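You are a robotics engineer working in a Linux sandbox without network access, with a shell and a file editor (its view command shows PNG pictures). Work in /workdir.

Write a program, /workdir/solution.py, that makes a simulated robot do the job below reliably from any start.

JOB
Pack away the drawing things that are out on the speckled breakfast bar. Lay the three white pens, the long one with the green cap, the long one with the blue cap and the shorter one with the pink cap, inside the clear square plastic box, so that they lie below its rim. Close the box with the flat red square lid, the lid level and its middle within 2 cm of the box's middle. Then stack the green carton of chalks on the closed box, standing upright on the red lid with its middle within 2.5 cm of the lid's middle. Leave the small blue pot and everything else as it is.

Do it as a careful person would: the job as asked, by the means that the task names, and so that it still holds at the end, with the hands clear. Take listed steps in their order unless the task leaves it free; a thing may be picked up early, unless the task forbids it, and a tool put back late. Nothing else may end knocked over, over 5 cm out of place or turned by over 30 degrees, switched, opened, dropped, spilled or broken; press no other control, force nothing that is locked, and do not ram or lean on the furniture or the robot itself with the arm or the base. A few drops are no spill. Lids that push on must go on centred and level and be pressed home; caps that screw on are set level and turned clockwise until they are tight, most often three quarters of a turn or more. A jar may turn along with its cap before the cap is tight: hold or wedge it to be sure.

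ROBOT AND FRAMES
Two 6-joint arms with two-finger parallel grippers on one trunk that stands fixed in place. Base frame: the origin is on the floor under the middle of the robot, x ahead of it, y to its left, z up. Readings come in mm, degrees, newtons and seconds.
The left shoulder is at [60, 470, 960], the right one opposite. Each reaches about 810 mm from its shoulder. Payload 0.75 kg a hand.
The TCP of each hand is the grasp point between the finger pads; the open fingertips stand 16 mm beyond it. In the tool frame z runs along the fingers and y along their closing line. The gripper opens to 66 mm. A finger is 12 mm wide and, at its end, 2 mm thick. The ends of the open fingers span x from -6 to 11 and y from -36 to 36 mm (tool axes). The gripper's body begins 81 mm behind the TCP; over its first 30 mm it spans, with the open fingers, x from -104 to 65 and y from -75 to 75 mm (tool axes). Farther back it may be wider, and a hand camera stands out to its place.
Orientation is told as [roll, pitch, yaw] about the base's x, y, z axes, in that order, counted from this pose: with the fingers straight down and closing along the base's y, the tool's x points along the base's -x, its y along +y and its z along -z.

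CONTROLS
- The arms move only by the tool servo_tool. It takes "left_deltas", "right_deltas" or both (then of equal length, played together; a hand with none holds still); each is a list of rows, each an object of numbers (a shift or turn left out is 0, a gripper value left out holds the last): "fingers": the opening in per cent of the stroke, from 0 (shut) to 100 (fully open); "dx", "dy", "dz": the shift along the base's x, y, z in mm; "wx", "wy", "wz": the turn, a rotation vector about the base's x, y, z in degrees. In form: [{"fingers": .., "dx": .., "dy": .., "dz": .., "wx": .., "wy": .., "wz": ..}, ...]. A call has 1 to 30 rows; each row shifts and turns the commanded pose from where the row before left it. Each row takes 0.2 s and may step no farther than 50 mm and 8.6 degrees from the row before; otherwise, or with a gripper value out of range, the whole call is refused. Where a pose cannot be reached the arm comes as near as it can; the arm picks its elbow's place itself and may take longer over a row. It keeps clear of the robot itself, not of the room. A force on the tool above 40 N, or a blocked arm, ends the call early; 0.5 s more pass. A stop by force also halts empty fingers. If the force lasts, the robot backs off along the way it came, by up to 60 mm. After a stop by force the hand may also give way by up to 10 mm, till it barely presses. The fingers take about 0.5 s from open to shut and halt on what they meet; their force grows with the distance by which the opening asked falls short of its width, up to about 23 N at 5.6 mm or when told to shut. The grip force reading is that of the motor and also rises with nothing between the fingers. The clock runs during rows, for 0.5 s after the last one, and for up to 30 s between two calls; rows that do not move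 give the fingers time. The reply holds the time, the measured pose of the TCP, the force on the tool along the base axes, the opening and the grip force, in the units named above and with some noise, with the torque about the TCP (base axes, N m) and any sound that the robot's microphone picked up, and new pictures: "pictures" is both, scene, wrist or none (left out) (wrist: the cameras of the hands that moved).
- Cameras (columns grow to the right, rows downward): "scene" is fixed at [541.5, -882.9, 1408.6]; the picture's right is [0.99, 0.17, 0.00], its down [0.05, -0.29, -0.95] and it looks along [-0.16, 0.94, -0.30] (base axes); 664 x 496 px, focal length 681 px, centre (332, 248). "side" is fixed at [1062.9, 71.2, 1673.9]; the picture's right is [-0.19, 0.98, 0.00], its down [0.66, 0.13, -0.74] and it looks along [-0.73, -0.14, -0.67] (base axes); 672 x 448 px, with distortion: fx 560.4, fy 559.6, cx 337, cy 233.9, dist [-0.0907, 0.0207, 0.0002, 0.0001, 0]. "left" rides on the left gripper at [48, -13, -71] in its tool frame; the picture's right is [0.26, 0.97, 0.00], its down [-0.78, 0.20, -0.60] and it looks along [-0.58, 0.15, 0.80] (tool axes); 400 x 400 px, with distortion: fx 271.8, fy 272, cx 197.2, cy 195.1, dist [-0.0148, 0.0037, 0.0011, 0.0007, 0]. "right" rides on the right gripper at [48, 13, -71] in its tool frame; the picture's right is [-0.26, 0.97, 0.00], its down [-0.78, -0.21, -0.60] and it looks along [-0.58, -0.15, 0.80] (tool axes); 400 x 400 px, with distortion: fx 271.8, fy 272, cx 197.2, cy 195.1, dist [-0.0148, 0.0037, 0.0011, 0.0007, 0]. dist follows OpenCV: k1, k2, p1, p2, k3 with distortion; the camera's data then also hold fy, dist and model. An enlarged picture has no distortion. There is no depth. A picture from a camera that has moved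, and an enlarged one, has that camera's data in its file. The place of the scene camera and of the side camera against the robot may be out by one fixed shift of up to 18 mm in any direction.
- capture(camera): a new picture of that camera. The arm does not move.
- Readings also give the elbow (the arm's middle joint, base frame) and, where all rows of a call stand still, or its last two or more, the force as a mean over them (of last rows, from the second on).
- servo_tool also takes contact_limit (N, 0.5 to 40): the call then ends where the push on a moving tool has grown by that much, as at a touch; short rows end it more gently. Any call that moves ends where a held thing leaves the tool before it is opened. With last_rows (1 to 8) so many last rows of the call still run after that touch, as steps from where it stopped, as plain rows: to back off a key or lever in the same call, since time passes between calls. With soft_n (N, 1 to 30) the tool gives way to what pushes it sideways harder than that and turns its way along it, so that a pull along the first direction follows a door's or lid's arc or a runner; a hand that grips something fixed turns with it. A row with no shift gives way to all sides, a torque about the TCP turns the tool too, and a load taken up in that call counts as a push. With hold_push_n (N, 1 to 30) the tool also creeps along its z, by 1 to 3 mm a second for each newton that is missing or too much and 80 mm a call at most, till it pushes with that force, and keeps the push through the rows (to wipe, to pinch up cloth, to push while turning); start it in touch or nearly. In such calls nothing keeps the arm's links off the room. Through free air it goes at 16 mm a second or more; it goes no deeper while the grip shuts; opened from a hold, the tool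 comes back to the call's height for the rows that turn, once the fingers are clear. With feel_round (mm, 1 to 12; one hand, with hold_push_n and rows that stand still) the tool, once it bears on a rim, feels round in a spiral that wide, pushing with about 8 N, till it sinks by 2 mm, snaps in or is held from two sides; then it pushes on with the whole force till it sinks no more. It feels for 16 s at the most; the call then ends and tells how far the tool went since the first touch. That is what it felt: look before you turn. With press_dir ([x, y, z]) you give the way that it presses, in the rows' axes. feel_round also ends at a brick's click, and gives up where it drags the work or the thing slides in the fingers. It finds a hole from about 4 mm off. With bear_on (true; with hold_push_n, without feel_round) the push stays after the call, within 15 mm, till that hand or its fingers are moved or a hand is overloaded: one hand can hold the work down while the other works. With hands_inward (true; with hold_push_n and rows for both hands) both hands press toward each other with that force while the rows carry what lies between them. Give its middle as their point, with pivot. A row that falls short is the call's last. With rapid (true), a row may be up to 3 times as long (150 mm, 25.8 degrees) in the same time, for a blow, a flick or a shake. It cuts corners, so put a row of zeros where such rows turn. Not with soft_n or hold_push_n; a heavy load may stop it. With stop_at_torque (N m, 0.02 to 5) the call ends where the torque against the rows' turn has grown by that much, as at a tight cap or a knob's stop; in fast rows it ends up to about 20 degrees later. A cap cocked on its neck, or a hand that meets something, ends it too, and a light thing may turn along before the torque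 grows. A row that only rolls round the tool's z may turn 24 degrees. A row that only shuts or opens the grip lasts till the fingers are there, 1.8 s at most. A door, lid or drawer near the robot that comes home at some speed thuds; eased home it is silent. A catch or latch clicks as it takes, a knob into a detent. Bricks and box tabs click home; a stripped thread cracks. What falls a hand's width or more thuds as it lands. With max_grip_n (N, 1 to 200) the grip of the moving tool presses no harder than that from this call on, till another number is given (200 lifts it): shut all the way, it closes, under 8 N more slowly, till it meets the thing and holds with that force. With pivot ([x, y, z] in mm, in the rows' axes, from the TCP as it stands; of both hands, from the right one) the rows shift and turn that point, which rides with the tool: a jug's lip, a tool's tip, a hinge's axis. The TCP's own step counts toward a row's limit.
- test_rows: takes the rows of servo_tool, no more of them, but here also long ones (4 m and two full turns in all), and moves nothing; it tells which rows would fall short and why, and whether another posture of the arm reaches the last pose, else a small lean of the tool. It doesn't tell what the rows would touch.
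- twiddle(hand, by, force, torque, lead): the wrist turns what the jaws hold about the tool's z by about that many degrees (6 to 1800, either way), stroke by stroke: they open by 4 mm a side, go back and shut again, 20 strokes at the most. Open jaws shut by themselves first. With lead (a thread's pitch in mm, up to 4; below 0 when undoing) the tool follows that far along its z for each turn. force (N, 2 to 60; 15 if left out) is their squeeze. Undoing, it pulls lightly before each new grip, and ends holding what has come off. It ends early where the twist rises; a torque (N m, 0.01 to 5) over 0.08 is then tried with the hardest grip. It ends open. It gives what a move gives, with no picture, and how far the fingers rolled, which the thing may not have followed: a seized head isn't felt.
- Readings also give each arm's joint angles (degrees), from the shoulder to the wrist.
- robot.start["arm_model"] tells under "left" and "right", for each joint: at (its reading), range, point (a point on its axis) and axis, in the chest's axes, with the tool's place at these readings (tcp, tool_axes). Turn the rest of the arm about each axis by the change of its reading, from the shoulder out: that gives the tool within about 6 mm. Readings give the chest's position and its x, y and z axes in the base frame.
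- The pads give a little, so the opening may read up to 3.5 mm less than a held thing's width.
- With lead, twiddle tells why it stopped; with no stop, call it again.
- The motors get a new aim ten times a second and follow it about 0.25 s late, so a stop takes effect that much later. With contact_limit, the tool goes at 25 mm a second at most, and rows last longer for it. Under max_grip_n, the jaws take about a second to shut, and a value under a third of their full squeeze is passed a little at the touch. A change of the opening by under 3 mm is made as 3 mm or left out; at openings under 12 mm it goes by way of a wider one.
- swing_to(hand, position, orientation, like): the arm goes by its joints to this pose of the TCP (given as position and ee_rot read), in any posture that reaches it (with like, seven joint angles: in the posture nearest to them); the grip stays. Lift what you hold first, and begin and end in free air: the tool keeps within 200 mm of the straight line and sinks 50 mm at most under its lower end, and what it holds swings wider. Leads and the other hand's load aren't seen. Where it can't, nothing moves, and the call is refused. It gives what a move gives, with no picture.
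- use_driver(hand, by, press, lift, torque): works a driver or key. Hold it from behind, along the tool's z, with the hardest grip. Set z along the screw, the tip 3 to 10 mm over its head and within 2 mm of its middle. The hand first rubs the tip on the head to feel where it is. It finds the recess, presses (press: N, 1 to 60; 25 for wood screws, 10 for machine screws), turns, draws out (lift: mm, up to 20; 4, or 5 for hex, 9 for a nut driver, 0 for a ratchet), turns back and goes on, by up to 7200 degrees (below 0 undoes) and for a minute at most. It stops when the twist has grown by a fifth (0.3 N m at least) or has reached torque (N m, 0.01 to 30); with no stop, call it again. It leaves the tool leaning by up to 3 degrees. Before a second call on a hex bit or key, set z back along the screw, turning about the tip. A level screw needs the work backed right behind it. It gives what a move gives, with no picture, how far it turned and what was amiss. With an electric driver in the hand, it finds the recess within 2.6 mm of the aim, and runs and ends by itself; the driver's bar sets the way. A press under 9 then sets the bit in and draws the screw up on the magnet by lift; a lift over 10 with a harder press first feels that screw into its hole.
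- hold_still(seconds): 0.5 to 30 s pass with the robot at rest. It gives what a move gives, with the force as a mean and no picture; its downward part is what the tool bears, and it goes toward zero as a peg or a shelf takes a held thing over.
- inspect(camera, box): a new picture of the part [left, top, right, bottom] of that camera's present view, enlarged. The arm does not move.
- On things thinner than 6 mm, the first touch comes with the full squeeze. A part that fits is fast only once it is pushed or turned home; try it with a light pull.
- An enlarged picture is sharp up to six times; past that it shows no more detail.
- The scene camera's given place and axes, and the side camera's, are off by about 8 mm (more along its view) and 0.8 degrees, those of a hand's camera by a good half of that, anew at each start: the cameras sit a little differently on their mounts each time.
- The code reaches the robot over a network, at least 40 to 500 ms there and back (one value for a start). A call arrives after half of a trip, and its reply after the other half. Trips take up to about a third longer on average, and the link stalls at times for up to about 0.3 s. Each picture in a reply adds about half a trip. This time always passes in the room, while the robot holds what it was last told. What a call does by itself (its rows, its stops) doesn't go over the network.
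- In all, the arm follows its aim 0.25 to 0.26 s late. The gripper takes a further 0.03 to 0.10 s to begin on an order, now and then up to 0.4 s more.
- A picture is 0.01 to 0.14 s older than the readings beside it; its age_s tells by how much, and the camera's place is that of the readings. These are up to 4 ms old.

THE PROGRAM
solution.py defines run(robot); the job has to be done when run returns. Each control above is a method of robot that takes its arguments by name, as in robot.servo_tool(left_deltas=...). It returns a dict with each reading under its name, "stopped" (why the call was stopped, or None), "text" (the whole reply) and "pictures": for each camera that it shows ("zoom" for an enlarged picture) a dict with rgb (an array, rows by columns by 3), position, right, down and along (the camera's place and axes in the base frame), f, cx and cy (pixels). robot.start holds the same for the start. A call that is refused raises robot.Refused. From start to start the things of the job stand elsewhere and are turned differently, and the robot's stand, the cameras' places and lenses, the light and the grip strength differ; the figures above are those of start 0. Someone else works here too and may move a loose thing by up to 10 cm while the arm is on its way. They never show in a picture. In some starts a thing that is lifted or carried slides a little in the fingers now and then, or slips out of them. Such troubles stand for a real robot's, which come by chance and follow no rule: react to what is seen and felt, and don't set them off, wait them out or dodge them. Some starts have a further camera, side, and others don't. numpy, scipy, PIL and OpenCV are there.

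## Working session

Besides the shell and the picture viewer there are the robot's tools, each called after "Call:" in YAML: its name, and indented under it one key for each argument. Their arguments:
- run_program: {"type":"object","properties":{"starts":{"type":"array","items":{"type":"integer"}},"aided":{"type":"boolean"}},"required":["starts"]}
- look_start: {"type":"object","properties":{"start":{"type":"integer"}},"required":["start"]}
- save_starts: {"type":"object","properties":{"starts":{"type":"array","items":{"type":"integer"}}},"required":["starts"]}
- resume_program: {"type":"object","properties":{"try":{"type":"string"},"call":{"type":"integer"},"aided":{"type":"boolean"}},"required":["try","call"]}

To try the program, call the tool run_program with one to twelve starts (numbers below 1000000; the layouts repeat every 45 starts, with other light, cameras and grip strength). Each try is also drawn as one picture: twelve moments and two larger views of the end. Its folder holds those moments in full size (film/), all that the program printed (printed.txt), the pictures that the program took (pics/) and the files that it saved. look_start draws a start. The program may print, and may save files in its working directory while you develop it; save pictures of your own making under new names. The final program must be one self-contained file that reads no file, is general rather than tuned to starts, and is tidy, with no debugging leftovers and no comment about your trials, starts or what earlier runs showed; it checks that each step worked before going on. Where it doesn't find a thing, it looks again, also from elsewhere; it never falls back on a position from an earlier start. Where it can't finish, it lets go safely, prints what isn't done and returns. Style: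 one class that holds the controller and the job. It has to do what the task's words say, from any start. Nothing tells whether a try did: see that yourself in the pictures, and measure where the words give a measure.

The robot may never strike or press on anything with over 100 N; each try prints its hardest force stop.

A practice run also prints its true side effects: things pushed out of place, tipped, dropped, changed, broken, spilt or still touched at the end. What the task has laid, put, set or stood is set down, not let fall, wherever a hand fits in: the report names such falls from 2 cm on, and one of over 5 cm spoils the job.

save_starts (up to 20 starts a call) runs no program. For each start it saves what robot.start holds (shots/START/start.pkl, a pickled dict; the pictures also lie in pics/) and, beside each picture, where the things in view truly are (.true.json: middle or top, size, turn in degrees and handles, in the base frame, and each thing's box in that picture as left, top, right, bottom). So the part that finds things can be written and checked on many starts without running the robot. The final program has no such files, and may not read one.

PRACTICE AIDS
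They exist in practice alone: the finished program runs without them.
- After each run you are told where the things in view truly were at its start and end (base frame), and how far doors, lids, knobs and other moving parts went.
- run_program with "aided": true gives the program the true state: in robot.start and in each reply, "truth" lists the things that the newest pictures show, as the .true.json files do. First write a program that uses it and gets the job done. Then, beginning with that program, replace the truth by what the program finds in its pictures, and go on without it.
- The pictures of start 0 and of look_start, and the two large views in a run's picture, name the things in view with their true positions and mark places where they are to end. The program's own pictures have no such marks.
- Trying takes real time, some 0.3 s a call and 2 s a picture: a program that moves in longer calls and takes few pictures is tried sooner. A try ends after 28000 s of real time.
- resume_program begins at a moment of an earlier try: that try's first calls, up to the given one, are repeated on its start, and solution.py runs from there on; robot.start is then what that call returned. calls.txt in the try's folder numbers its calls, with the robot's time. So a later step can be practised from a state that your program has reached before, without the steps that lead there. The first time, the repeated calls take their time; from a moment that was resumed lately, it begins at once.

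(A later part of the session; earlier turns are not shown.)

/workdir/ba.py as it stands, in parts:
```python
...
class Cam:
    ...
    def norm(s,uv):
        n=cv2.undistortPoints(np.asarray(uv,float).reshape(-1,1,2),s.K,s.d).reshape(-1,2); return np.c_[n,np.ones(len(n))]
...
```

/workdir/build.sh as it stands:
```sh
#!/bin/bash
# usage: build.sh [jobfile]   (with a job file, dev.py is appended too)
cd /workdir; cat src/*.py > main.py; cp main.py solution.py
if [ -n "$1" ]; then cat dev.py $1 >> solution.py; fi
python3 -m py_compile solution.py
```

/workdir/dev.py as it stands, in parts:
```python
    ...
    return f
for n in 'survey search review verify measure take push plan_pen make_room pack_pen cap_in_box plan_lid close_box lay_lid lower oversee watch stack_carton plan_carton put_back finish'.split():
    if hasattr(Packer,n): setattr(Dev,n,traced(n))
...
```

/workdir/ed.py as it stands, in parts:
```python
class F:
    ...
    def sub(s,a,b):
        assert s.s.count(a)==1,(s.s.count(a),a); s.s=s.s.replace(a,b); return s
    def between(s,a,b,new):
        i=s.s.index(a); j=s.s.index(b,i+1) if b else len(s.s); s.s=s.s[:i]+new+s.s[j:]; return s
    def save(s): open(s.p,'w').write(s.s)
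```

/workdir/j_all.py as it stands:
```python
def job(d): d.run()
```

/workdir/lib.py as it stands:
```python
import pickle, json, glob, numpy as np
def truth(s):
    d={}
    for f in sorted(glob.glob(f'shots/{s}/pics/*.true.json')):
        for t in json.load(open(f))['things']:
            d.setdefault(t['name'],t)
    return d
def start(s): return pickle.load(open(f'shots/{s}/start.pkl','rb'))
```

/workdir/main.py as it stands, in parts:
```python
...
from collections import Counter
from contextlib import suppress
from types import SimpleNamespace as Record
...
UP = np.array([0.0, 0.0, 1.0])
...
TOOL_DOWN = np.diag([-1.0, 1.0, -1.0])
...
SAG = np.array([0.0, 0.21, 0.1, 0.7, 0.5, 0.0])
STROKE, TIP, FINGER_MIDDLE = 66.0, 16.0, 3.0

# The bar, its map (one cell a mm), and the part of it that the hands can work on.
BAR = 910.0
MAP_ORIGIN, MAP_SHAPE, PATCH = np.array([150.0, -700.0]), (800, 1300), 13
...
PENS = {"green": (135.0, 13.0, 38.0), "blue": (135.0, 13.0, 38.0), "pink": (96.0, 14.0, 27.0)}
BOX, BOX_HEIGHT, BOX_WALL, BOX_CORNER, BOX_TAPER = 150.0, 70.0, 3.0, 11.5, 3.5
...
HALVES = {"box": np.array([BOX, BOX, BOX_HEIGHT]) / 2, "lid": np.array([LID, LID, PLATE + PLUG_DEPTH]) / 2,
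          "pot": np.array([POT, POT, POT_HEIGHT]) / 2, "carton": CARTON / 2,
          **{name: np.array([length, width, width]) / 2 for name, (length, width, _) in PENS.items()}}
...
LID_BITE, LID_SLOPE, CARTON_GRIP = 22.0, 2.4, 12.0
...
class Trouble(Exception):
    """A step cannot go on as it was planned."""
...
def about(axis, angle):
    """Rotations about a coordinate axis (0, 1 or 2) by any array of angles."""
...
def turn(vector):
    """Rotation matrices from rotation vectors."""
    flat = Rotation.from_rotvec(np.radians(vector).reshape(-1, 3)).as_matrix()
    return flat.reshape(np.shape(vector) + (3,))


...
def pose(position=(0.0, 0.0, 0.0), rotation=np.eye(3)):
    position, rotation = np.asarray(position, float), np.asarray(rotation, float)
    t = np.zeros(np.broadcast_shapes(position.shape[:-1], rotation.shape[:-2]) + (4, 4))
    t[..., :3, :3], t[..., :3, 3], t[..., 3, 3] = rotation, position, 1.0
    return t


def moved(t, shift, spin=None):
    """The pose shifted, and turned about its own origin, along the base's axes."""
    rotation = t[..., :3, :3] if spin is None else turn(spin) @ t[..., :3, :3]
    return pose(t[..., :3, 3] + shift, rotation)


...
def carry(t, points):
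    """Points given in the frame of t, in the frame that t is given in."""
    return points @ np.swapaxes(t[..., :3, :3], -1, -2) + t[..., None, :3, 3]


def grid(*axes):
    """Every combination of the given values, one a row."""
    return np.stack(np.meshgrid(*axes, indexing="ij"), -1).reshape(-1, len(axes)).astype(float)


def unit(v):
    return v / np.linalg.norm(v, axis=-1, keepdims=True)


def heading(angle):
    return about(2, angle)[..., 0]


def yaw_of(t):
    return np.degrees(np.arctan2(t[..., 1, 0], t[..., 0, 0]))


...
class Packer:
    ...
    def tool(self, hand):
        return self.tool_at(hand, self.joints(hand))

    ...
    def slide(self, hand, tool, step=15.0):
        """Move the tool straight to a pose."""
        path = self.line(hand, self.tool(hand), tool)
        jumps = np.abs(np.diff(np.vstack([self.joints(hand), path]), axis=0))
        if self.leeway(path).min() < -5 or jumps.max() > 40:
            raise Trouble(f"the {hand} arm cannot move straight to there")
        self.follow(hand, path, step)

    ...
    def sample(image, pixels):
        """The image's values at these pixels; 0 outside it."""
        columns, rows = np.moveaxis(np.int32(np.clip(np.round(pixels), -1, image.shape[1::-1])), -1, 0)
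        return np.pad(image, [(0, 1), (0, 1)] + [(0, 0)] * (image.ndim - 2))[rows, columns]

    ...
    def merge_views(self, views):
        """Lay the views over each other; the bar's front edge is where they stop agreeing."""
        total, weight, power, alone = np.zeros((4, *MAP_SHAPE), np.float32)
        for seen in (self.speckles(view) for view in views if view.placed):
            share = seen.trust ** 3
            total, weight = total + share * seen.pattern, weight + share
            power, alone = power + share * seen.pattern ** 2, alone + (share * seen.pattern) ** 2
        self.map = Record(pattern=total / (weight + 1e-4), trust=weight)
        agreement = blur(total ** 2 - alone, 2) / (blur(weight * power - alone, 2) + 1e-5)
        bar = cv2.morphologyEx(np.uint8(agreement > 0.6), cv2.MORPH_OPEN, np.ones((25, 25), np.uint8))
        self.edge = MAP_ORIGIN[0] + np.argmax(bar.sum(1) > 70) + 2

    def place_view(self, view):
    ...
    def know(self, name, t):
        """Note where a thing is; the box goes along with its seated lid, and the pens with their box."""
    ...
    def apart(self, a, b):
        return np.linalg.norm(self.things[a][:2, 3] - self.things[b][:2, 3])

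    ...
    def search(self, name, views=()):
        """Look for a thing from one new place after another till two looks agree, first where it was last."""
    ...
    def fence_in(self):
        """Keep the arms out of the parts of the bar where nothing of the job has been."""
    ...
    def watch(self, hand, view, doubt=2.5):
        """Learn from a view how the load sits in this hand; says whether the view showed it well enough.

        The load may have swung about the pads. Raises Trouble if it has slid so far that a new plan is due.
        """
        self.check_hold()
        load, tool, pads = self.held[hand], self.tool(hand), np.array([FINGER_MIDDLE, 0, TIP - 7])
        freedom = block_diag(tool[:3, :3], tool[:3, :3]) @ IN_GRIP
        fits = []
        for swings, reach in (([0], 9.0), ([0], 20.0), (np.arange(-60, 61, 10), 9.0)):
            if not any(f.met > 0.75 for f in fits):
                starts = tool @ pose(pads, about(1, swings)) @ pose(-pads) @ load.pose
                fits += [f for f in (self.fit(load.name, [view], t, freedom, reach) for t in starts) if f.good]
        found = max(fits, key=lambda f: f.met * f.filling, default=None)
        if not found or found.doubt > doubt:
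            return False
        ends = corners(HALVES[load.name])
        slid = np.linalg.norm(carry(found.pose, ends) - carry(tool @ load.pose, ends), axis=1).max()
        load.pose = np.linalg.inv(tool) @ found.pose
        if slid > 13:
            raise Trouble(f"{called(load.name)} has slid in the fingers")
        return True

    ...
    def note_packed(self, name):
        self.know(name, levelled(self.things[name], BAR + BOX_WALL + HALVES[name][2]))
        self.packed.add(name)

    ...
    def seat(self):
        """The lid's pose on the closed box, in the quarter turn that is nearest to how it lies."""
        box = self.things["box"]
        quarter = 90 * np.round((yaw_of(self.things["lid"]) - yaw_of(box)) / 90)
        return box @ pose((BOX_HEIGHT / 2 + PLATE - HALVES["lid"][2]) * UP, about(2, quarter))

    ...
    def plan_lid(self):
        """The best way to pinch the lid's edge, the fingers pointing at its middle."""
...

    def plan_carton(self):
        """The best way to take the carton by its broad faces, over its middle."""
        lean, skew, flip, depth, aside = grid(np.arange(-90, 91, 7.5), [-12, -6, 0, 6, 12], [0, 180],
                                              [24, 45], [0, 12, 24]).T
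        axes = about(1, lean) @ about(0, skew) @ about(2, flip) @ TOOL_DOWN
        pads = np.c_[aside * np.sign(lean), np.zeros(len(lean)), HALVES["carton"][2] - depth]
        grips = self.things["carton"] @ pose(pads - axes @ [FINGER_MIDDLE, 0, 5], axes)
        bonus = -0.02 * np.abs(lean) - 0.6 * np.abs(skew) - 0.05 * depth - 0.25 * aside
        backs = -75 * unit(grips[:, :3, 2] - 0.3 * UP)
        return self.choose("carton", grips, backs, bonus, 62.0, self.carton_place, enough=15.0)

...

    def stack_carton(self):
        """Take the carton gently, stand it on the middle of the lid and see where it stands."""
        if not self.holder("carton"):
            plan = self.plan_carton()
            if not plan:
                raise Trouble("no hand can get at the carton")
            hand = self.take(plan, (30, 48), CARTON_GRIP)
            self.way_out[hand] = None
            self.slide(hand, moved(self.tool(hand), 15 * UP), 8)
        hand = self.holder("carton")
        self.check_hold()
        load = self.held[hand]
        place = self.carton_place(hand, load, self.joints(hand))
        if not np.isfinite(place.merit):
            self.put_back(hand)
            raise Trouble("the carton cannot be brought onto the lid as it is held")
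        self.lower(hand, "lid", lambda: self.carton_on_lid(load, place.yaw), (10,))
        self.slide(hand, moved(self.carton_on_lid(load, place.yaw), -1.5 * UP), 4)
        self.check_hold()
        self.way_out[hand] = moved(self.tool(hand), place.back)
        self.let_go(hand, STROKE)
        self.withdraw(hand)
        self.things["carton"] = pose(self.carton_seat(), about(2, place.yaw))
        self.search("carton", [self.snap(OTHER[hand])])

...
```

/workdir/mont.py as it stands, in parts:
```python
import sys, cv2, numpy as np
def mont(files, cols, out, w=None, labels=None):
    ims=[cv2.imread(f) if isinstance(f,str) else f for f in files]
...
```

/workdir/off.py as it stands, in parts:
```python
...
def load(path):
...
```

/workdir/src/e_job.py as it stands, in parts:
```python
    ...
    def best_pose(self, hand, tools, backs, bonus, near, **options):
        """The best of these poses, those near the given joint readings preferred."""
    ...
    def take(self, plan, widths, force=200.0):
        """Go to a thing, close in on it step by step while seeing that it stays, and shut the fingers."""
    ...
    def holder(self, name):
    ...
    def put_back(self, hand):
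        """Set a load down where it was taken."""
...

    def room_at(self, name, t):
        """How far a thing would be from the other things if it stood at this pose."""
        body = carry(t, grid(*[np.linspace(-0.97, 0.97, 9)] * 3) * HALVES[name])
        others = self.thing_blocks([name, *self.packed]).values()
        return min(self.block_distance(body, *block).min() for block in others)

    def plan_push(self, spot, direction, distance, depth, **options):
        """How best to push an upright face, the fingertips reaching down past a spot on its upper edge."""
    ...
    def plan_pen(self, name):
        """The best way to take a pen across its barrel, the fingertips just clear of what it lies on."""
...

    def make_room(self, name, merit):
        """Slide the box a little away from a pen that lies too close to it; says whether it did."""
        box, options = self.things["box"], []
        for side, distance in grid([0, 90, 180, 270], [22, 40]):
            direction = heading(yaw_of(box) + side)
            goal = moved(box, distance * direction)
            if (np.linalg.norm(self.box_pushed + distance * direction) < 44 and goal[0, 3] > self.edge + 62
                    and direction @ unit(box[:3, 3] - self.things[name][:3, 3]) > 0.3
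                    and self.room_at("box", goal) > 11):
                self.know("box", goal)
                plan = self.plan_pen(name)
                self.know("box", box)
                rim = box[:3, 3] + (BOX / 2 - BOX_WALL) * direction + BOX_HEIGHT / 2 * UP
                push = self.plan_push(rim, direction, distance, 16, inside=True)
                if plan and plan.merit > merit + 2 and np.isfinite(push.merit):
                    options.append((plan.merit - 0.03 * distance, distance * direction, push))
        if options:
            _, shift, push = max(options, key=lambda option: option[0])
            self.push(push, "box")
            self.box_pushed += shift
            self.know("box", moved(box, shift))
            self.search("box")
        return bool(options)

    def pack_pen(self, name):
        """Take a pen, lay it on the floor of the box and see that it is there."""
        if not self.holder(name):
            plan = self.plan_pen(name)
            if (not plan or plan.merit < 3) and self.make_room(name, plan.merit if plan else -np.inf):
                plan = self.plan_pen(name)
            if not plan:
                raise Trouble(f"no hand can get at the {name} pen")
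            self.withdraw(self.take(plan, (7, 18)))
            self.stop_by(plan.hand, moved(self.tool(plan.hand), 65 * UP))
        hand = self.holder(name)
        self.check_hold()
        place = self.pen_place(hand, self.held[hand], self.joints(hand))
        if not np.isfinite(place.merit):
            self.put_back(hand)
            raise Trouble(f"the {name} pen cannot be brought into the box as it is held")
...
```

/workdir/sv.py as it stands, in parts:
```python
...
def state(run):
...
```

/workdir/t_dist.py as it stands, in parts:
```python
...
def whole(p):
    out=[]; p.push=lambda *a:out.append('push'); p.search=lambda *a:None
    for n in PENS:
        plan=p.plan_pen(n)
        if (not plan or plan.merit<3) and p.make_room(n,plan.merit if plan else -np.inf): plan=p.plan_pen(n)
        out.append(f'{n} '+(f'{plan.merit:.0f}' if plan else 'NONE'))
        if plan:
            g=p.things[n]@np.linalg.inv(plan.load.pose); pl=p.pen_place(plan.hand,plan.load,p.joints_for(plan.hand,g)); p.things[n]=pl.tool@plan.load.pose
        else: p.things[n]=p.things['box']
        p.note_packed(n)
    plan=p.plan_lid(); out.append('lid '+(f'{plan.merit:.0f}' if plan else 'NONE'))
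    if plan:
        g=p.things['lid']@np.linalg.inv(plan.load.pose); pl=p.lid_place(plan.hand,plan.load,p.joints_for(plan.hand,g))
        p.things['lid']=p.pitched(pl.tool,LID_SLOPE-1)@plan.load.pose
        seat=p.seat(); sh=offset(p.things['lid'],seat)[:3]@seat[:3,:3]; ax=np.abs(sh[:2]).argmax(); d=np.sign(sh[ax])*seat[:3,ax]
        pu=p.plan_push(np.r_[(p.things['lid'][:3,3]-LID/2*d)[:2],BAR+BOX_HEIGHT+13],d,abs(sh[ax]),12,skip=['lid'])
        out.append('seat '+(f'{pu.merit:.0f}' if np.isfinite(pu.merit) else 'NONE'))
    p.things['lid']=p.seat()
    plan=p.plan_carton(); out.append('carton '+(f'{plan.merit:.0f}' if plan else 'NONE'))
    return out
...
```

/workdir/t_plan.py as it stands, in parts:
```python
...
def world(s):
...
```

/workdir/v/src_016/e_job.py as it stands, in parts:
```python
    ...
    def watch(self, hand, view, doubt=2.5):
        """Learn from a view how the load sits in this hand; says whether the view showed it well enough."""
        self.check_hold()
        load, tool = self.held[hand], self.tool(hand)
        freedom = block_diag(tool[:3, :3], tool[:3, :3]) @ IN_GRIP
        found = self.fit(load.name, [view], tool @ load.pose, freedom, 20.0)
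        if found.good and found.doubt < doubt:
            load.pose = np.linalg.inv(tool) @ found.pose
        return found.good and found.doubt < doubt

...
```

View /workdir/runs/019_start9/film.png

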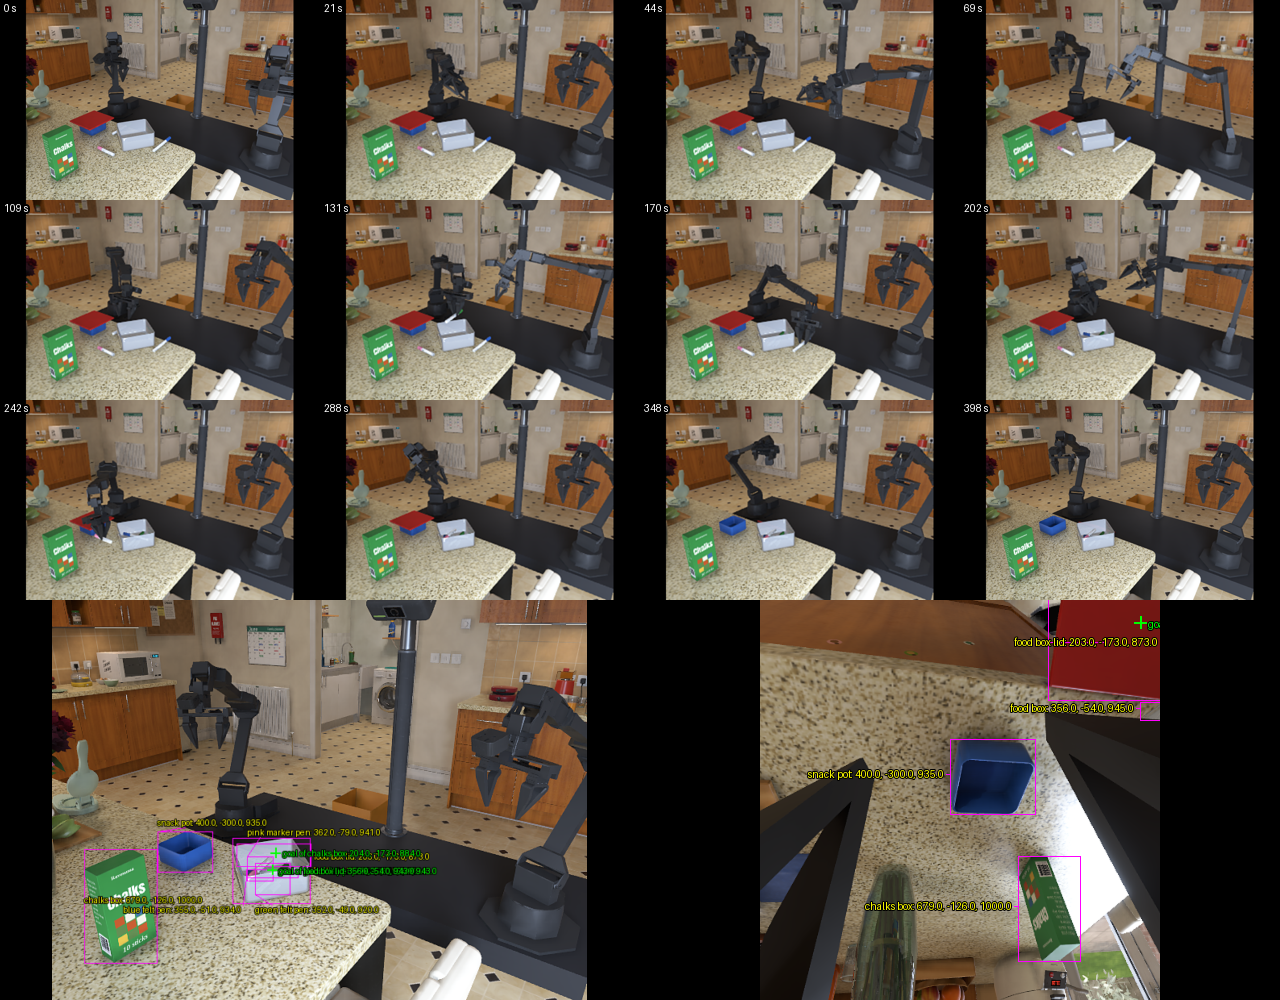

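```bash
cd /workdir; cp -r src v/src_019; cat ed.py; python3 - <<'E'
from ed import F
F('a_head').sub("from contextlib import suppress","from contextlib import contextmanager, suppress").save()
F('c_map').sub("""        self.map = Record(pattern=total / (weight + 1e-4), trust=weight)
""","").sub("""        self.edge = MAP_ORIGIN[0] + np.argmax(bar.sum(1) > 70) + 2
""","""        self.map = Record(pattern=total / (weight + 1e-4), trust=weight, bare=bar)
        self.edge = MAP_ORIGIN[0] + np.argmax(bar.sum(1) > 70) + 2
""").save()
f=F('e_job')
f.sub('''    def room_at(self, name, t):''','''    @contextmanager
    def supposing(self, name, t):
        """Plan as if a thing stood at this pose."""
        things = dict(self.things)
        self.know(name, t)
        try:
            yield
        finally:
            self.things = things

    def room_at(self, name, t):''')
s=open('src/e_job.py').read()
f.save()
s=open('src/e_job.py').read()
a=s.index('    def make_room(self, name, merit):'); b=s.index('            if not plan:\n                raise Trouble(f"no hand can get at the {name} pen")')
s=s[:a]+'''    def plan_room(self, name, merit=-np.inf):
        """The small push of the box after which a pen can best be taken, and better than now; or None."""
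        box, pushes = self.things["box"], []
        for side, distance in grid([0, 90, 180, 270], [22, 40]):
            direction = heading(yaw_of(box) + side)
            goal = moved(box, distance * direction)
            if (np.linalg.norm(self.box_pushed + distance * direction) < 44 and goal[0, 3] > self.edge + 62
                    and direction @ unit(box[:3, 3] - self.things[name][:3, 3]) > 0.3
                    and self.room_at("box", goal) > 11):
                with self.supposing("box", goal):
                    plan = self.plan_pen(name)
                rim = box[:3, 3] + (BOX / 2 - BOX_WALL) * direction + BOX_HEIGHT / 2 * UP
                push = self.plan_push(rim, direction, distance, 16, inside=True)
                if plan and plan.merit > merit + 2 and np.isfinite(push.merit):
                    push.merit, push.shift = plan.merit - 0.03 * distance, distance * direction
                    pushes.append(push)
        return max(pushes, key=lambda push: push.merit, default=None)

    def make_room(self, name, plan):
        """Slide the box a little away from a pen or, failing that, stand the carton aside; says whether it did."""
        push = self.plan_room(name, plan.merit if plan else -np.inf)
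        if not push:
            return not plan and self.stand_carton_aside(lambda: self.plan_pen(name) or self.plan_room(name))
        self.push(push, "box")
        self.box_pushed += push.shift
        self.know("box", moved(self.things["box"], push.shift))
        self.search("box")
        return True

    def pack_pen(self, name):
        """Take a pen, lay it on the floor of the box and see that it is there."""
        if not self.holder(name):
            plan = self.plan_pen(name)
            if (not plan or plan.merit < 3) and self.make_room(name, plan):
                return
'''+s[b:]
open('src/e_job.py','w').write(s)
g=F('g_carton')
g.sub('''    def plan_carton(self):
        """The best way to take the carton by its broad faces, over its middle."""''','''    def plan_carton(self, then):
        """The best way to take the carton by its broad faces, over its middle."""''')
g.sub('62.0, self.carton_place, enough=15.0)','62.0, then, enough=15.0)')
g.sub('''    def stack_carton(self):''','''    def lift_carton(self, plan):
        hand = self.take(plan, (30, 48), CARTON_GRIP)
        self.way_out[hand] = None
        self.slide(hand, moved(self.tool(hand), 15 * UP), 8)
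        return hand

    def stand_carton_aside(self, plan_next):
        """Move the carton to a bare spot of the bar if the next step gains a good plan by it; says whether it did."""
        def merit_at(t):
            with self.supposing("carton", t):
                plans = plan_next(), self.plan_lid()
            return min(plan.merit if plan else -np.inf for plan in plans)

        carton = self.things["carton"]
        needed = min(merit_at(moved(carton, 1000 * UP)) - 2, 6)
        shifts = grid(np.arange(-240, 241, 40), np.arange(-360, 361, 40), [0])
        for spot in moved(carton, shifts[np.argsort(np.linalg.norm(shifts, axis=1))]):
            foot = carry(spot, grid(*(np.linspace(-h - 15, h + 15, 9) for h in HALVES["carton"][:2]), [0]))
            bare = self.sample(self.map.bare, (foot[:, :2] - MAP_ORIGIN)[:, ::-1]).mean() > 0.9
            if np.isfinite(needed) and bare and self.room_at("carton", spot) > 45 and merit_at(spot) > needed:
                plan = self.plan_carton(lambda hand, load, near: self.best_pose(
                    hand, spot[None] @ np.linalg.inv(load.pose), 30 * UP, 0.0, near, gap=62.0, low=True, load=load))
                if plan and plan.merit > 3:
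                    hand = self.lift_carton(plan)
                    self.held[hand].origin = spot
                    self.put_back(hand)
                    return True
        return False

    def stack_carton(self):''')
g.sub('''            plan = self.plan_carton()
''','''            plan = self.plan_carton(self.carton_place)
''')
g.sub('''            hand = self.take(plan, (30, 48), CARTON_GRIP)
            self.way_out[hand] = None
            self.slide(hand, moved(self.tool(hand), 15 * UP), 8)
        hand = self.holder("carton")''','''            self.lift_carton(plan)
        hand = self.holder("carton")''')
g.save()
E
./build.sh j_all.py; cat off.py; sed -n 1,30p sv.py
```

```text
class F:
    def __init__(s,n): s.p='/workdir/src/'+n+'.py'; s.s=open(s.p).read()
    def sub(s,a,b):
        assert s.s.count(a)==1,(s.s.count(a),a); s.s=s.s.replace(a,b); return s
    def between(s,a,b,new):
        i=s.s.index(a); j=s.s.index(b,i+1) if b else len(s.s); s.s=s.s[:i]+new+s.s[j:]; return s
    def save(s): open(s.p,'w').write(s.s)
# offline replay helpers
import pickle, numpy as np, importlib, time, cv2
import main as M
from main import *
from lib import truth
np.set_printoptions(precision=2,suppress=True,linewidth=200)
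class FakeRobot:
    class Refused(Exception): pass
    def __init__(s,start): s.start=start
def load(path):
    log=pickle.load(open(path+'/log.pkl','rb'))
    p=Packer(FakeRobot(log[0][2])); views=[]
    for c,a,r in log[1:]:
        p.reading.update(r)
        if c=='capture' and a['camera'] in HANDS:
            views.append(p.make_view(a['camera'],r['pictures'][a['camera']]))
    return p,views,log
# usage: sv.py run view_numbers...   montage of views with the believed things drawn in
import sys, pickle, numpy as np, cv2, main as M
from main import *
from off import FakeRobot
from mont import mont
np.set_printoptions(precision=2,suppress=True,linewidth=200)
def state(run):
    st,views=pickle.load(open(run+'/state.pkl','rb')); log=pickle.load(open(run+'/log.pkl','rb'))
    p=Packer(FakeRobot(log[0][2])); p.__dict__.update({k:v for k,v in st.items()}); p.held=dict.fromkeys(HANDS)
    return p,views,log
def draw(p,v,things,k=2):
    im=cv2.resize(v.rgb,None,fx=k,fy=k,interpolation=cv2.INTER_CUBIC)
    for n,t in things.items():
        if n=='pot': continue
        for part,c in p.parts(n):
            pts,_=p.outline(v,carry(t,part))
            for u in p.project(v,pts):
                if np.abs(u).max()<2000: cv2.circle(im,tuple(np.int32((u+0.5)*k)),1,(255,255,0),-1)
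    return im
if __name__=='__main__':
    p,views,log=state(sys.argv[1]); ids=list(map(int,sys.argv[2:]))
    ims=[draw(p,views[i][1],views[i][2]) for i in ids]
    for im,i in zip(ims,ids): cv2.putText(im,str(i),(8,30),0,1,(0,255,255),2)
    c=min(len(ims),3 if len(ims)>4 else 2); ims+=[np.zeros_like(ims[0])]*(-len(ims)%c)
    out=np.vstack([np.hstack(ims[i:i+c]) for i in range(0,len(ims),c)]); f=min(1,1500/out.shape[1])
    cv2.imwrite('v/sv.png',cv2.resize(out,None,fx=f,fy=f,interpolation=cv2.INTER_AREA)[...,::-1])
```

```bash
cd /workdir; cat > t_aside.py <<'E'
from sv import *
import time
ims=[]
for run in ['019_start12','019_start10','019_start7']:
    p,views,log=state('runs/'+run); end=dict(p.things); vs=[v for _,v,_ in views[:16] if v.placed]
    p.things={k:v for k,v in next(th for i,v,th in views if len(th)>=7).items() if k!='pot'}
    p.merge_views(vs); ims.append(np.uint8(p.map.bare[::-1,::-1]*120+np.clip(p.map.pattern[::-1,::-1]*300+60,0,135))); p.things=end
    if run.endswith('12'):
        def lift(plan): print('lift',plan.hand,plan.merit); p.held[plan.hand]=Record(name='carton',pose=plan.load.pose); return plan.hand
        def put(hand): print('spot',p.held[hand].origin[:3,3]); p.things['carton']=p.held[hand].origin; p.held[hand]=None
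        p.lift_carton,p.put_back=lift,put
        t=time.time(); print(p.things['carton'][:3,3],p.make_room('pink',None),time.time()-t); print(p.plan_pen('pink').merit)
cv2.imwrite('v/bare.png',cv2.resize(np.vstack(ims),None,fx=.55,fy=.55,interpolation=cv2.INTER_AREA))
E
python3 t_aside.py
```

```text
lift right 14.808642677257186
spot [ 727.74 -188.66 1000.  ]
[ 527.74 -228.66 1000.  ] True 3.211880922317505
8.732612397028554
```

View /workdir/v/bare.png

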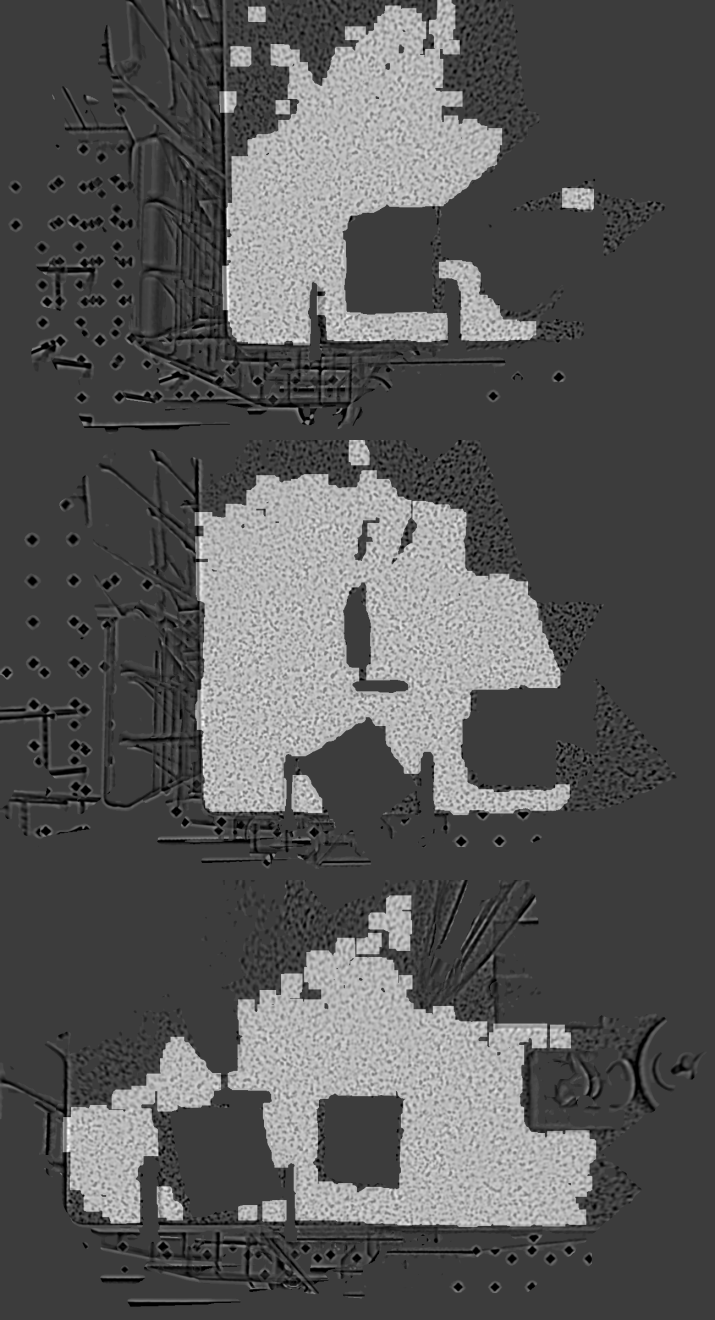

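```bash
cd /workdir; python3 - <<'E'
s=open('t_dist.py').read()
s=s.replace("""    for n in PENS:
        plan=p.plan_pen(n)
        if (not plan or plan.merit<3) and p.make_room(n,plan.merit if plan else -np.inf): plan=p.plan_pen(n)
""","""    def lift(plan): p.held[plan.hand]=Record(name='carton',pose=plan.load.pose); return plan.hand
    def put(hand): out.append('aside%s'%np.round(p.held[hand].origin[:2,3])); p.things['carton']=p.held[hand].origin; p.held[hand]=None; p.fence_in()
    p.lift_carton,p.put_back=lift,put
    X,Y=np.indices(MAP_SHAPE)+MAP_ORIGIN[:,None,None]; p.map=Record(bare=np.uint8((X>p.edge)&(X<780)&(Y<p.things['pot'][1,3]+520)&(Y>p.things['pot'][1,3]-50)))
    for n in PENS:
        plan=p.plan_pen(n)
        for _ in range(4):
            if (not plan or plan.merit<3) and p.make_room(n,plan): plan=p.plan_pen(n)
            else: break
""").replace("p.plan_carton()","p.plan_carton(p.carton_place)")
open('t_dist.py','w').write(s)
E
cat > t_reach.py <<'E'
from t_plan import *
for y in (0,40,100,160):
    row=[]
    for x in range(620,821,25):
        p=world(20); p.things['lid']=p.seat(); p.things['carton']=pose([x,y,1000.]); p.fence_in()
        for n in PENS: p.things[n]=p.things['box']; p.note_packed(n)
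        plan=p.plan_carton(p.carton_place); row.append('%d:%s'%(x,'%.0f'%plan.merit if plan else '--'))
    print(y,*row,flush=True)
E
export OMP_NUM_THREADS=1; python3 t_dist.py k 42 220 201 & python3 t_reach.py; wait
```

```text
0 620:10 645:5 670:-1 695:-8 720:-- 745:-- 770:-- 795:-- 820:--
40 620:15 645:13 670:9 695:3 720:-3 745:-- 770:-- 795:-- 820:--
100 620:16 645:15 670:15 695:14 720:9 745:3 770:-4 795:-- 820:--
160 620:16 645:16 670:16 695:15 720:15 745:14 770:7 795:0 820:--
42 12 carton [-33.  11.] green 13, blue 13, aside[ 648. -228.], push, pink 9, lid 13, seat 16, carton 16
220 10 pink [ 80. -46.] green 13, blue 12, aside[583. -18.], pink 9, lid 14, seat 16, carton 15
201 21 green [ 88. -24.] green NONE, blue 12, pink 12, lid 14, seat 16, carton 12
```

```bash
cd /workdir; python3 - <<'E'
from ed import F
g=F('g_carton')
g.between('        lean, skew, flip, depth, aside = grid(','        backs = -75','''        lean, skew, flip, depth, aside = grid(np.arange(-90, 91, 7.5), np.arange(-24, 25, 8), [0, 180],
                                              [24, 45], [0, 12, 24, 30]).T
        axes = about(2, skew) @ about(1, lean) @ about(2, flip) @ TOOL_DOWN
        pads = np.c_[aside * np.sign(lean), np.zeros(len(lean)), HALVES["carton"][2] - depth]
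        grips = self.things["carton"] @ pose(pads - axes @ [FINGER_MIDDLE, 0, 5], axes)
        bonus = -0.02 * np.abs(lean) - 0.5 * np.abs(skew) - 0.05 * depth - 0.25 * aside
        bonus[np.abs(skew) > 8 + 0.7 * aside] = -np.inf
''').save()
E
./build.sh j_all.py; export OMP_NUM_THREADS=1; python3 t_dist.py k 118 170 & python3 t_reach.py; wait
```

```text
0 620:10 645:6 670:1 695:-5 720:-12 745:-- 770:-- 795:-- 820:--
40 620:15 645:13 670:9 695:4 720:-2 745:-10 770:-- 795:-- 820:--
100 620:16 645:15 670:15 695:14 720:10 745:4 770:-3 795:-- 820:--
118 28 carton [ 88. -36.] green 13, blue 11, pink 12, lid 14, seat 16, carton -9
160 620:16 645:16 670:16 695:15 720:15 745:14 770:7 795:1 820:--
170 20 carton [ 81. -22.] green 12, blue 14, pink 10, lid 14, seat 16, carton NONE
```

```bash
cd /workdir; python3 - <<'E'
from ed import F
g=F('g_carton')
g.sub('''    def lift_carton(self, plan):
        hand = self.take(plan, (30, 48), CARTON_GRIP)
        self.way_out[hand] = None
''','''    def lift_carton(self, plan):
        """Take the carton gently off the bar; it turns its broad faces square to the fingers as they shut."""
        hand = self.take(plan, (30, 48), CARTON_GRIP)
        load, self.way_out[hand] = self.held[hand], None
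        twist = np.degrees(np.cross(load.pose[:3, 1], [0, np.sign(load.pose[1, 1]), 0]))
        load.pose = pose(PADS, turn(twist)) @ pose(-PADS) @ load.pose
        load.origin = load.origin @ np.linalg.inv(plan.load.pose) @ load.pose
''')
g.sub('''        for spot in moved(carton, shifts[np.argsort(np.linalg.norm(shifts, axis=1))]):
''','''        for shift in shifts[np.argsort(np.linalg.norm(shifts, axis=1))]:
            spot = moved(carton, shift)
''')
g.sub("self.held[hand].origin = spot","self.held[hand].origin = moved(self.held[hand].origin, shift)")
g.sub('"""Take the carton gently, stand it on the middle of the lid and see where it stands."""','"""Take the carton, stand it on the middle of the lid and see where it stands."""')
g.save()
F('a_head').sub("STROKE, TIP, FINGER_MIDDLE = 66.0, 16.0, 3.0\n","STROKE, TIP, FINGER_MIDDLE = 66.0, 16.0, 3.0\nPADS = np.array([FINGER_MIDDLE, 0.0, TIP - 7])\n").save()
F('e_job').sub("        load, tool, pads = self.held[hand], self.tool(hand), np.array([FINGER_MIDDLE, 0, TIP - 7])","        load, tool = self.held[hand], self.tool(hand)").sub("pose(pads, about(1, swings)) @ pose(-pads)","pose(PADS, about(1, swings)) @ pose(-PADS)").save()
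s=open('t_dist.py').read()
s=s.replace("Record(name='carton',pose=plan.load.pose); return","Record(name='carton',pose=plan.load.pose,origin=p.things['carton']); return")
open('t_dist.py','w').write(s)
E
./build.sh j_all.py; cat > t_skew.py <<'E'
from t_plan import *
for s in range(int(sys.argv[1]),30,2):
    p=world(s); p.things['lid']=p.seat()
    for n in PENS: p.things[n]=p.things['box']; p.note_packed(n)
    plan=p.plan_carton(p.carton_place); L=plan.load.pose; g=np.linalg.inv(L)
    print(s,plan.hand,'%.1f'%plan.merit,'skew %.0f'%np.degrees(np.arccos(min(1,abs(L[1,1])))),'z',np.round(g[:3,2],2),'at',np.round(g[:3,3]),flush=True)
E
export OMP_NUM_THREADS=1; python3 t_skew.py 0 > v/sk0.txt & python3 t_skew.py 1 > v/sk1.txt; wait; sort -n v/sk?.txt
```

```text
0 left 15.1 skew 0 z [ 0.97  0.   -0.26] at [-4.  0. 70.]
1 left 15.9 skew 0 z [ 0.79  0.   -0.61] at [-2.  0. 71.]
2 right 12.2 skew 0 z [ 1.  0. -0.] at [-5.  0. 69.]
3 right 16.6 skew 0 z [ 0.5  -0.   -0.87] at [-5.  0. 69.]
4 right 15.7 skew 0 z [ 0.87  0.   -0.5 ] at [-3.  0. 71.]
5 right 15.2 skew 0 z [ 0.97  0.   -0.26] at [-6. -0. 64.]
6 right 14.9 skew 0 z [ 0.97  0.   -0.26] at [-6.  0. 64.]
7 left 16.0 skew 0 z [ 0.79  0.   -0.61] at [-2.  0. 71.]
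8 right 15.5 skew 0 z [ 0.92  0.   -0.38] at [-3.  0. 71.]
9 right 14.8 skew 0 z [ 0.99  0.   -0.13] at [-5. -0. 64.]
10 right 15.4 skew 0 z [ 0.92  0.   -0.38] at [-3.  0. 71.]
11 left 14.6 skew 0 z [ 0.99  0.   -0.13] at [-5.  0. 70.]
12 right 16.4 skew 0 z [ 0.61  0.   -0.79] at [-1.  0. 72.]
13 right 16.4 skew 0 z [ 0.61 -0.   -0.79] at [-5. -0. 68.]
14 right 15.2 skew 0 z [ 0.92  0.   -0.38] at [-6.  0. 65.]
15 right 14.7 skew 0 z [ 0.99  0.   -0.13] at [-5.  0. 70.]
16 left 16.1 skew 0 z [ 0.71  0.   -0.71] at [-6. -0. 67.]
17 left 15.3 skew 0 z [ 0.92  0.   -0.38] at [-6. -0. 65.]
18 right 15.0 skew 0 z [ 0.97  0.   -0.26] at [-4.  0. 70.]
19 left 14.5 skew 0 z [ 1.  0. -0.] at [-5.  0. 69.]
20 left 10.6 skew 0 z [ 1.  0. -0.] at [-5.  0. 69.]
21 right 11.6 skew 0 z [ 1.  0. -0.] at [-5.  0. 69.]
22 left 14.1 skew 0 z [ 1.  0. -0.] at [-5.  0. 69.]
23 left 16.2 skew 0 z [ 0.71  0.   -0.71] at [-6. -0. 67.]
24 left 15.9 skew 0 z [ 0.79  0.   -0.61] at [-6.  0. 67.]
25 left 10.3 skew 8 z [ 0.99 -0.14 -0.  ] at [-5.  1. 69.]
26 right 15.7 skew 0 z [ 0.87  0.   -0.5 ] at [-3.  0. 71.]
27 right 16.6 skew 0 z [ 0.5   0.   -0.87] at [ 0.  0. 72.]
28 left 14.4 skew 0 z [ 1.  0. -0.] at [-5.  0. 69.]
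29 right 15.1 skew 0 z [ 0.97  0.   -0.26] at [-6.  0. 64.]
```

```bash
cd /workdir; sed -i 's/stack_carton plan_carton put_back/stack_carton plan_carton stand_carton_aside lift_carton put_back/' dev.py; cat > j_force.py <<'E'
import os
def job(d):
    s=int(os.getcwd().split('start')[-1]) if 'start' in os.getcwd() else int(os.environ.get('S',0))
    plan_pen,choose=d.plan_pen,d.choose
    if s in (57,13,24): d.plan_pen=lambda n: None if n=='pink' and d.apart('pink','carton')<150 else plan_pen(n)
    def skewed(name,grips,backs,bonus,*a,**k):
        if name=='carton': bonus=np.where(np.abs(grips[:,:3,1]@d.things['carton'][:3,1])<np.cos(np.radians(20 if s==25 else 12)),bonus+8,-np.inf)
        return choose(name,grips,backs,bonus,*a,**k)
    if s in (25,20): d.choose=skewed
    d.run()
E
./build.sh j_force.py
```

```text
(no output)
```

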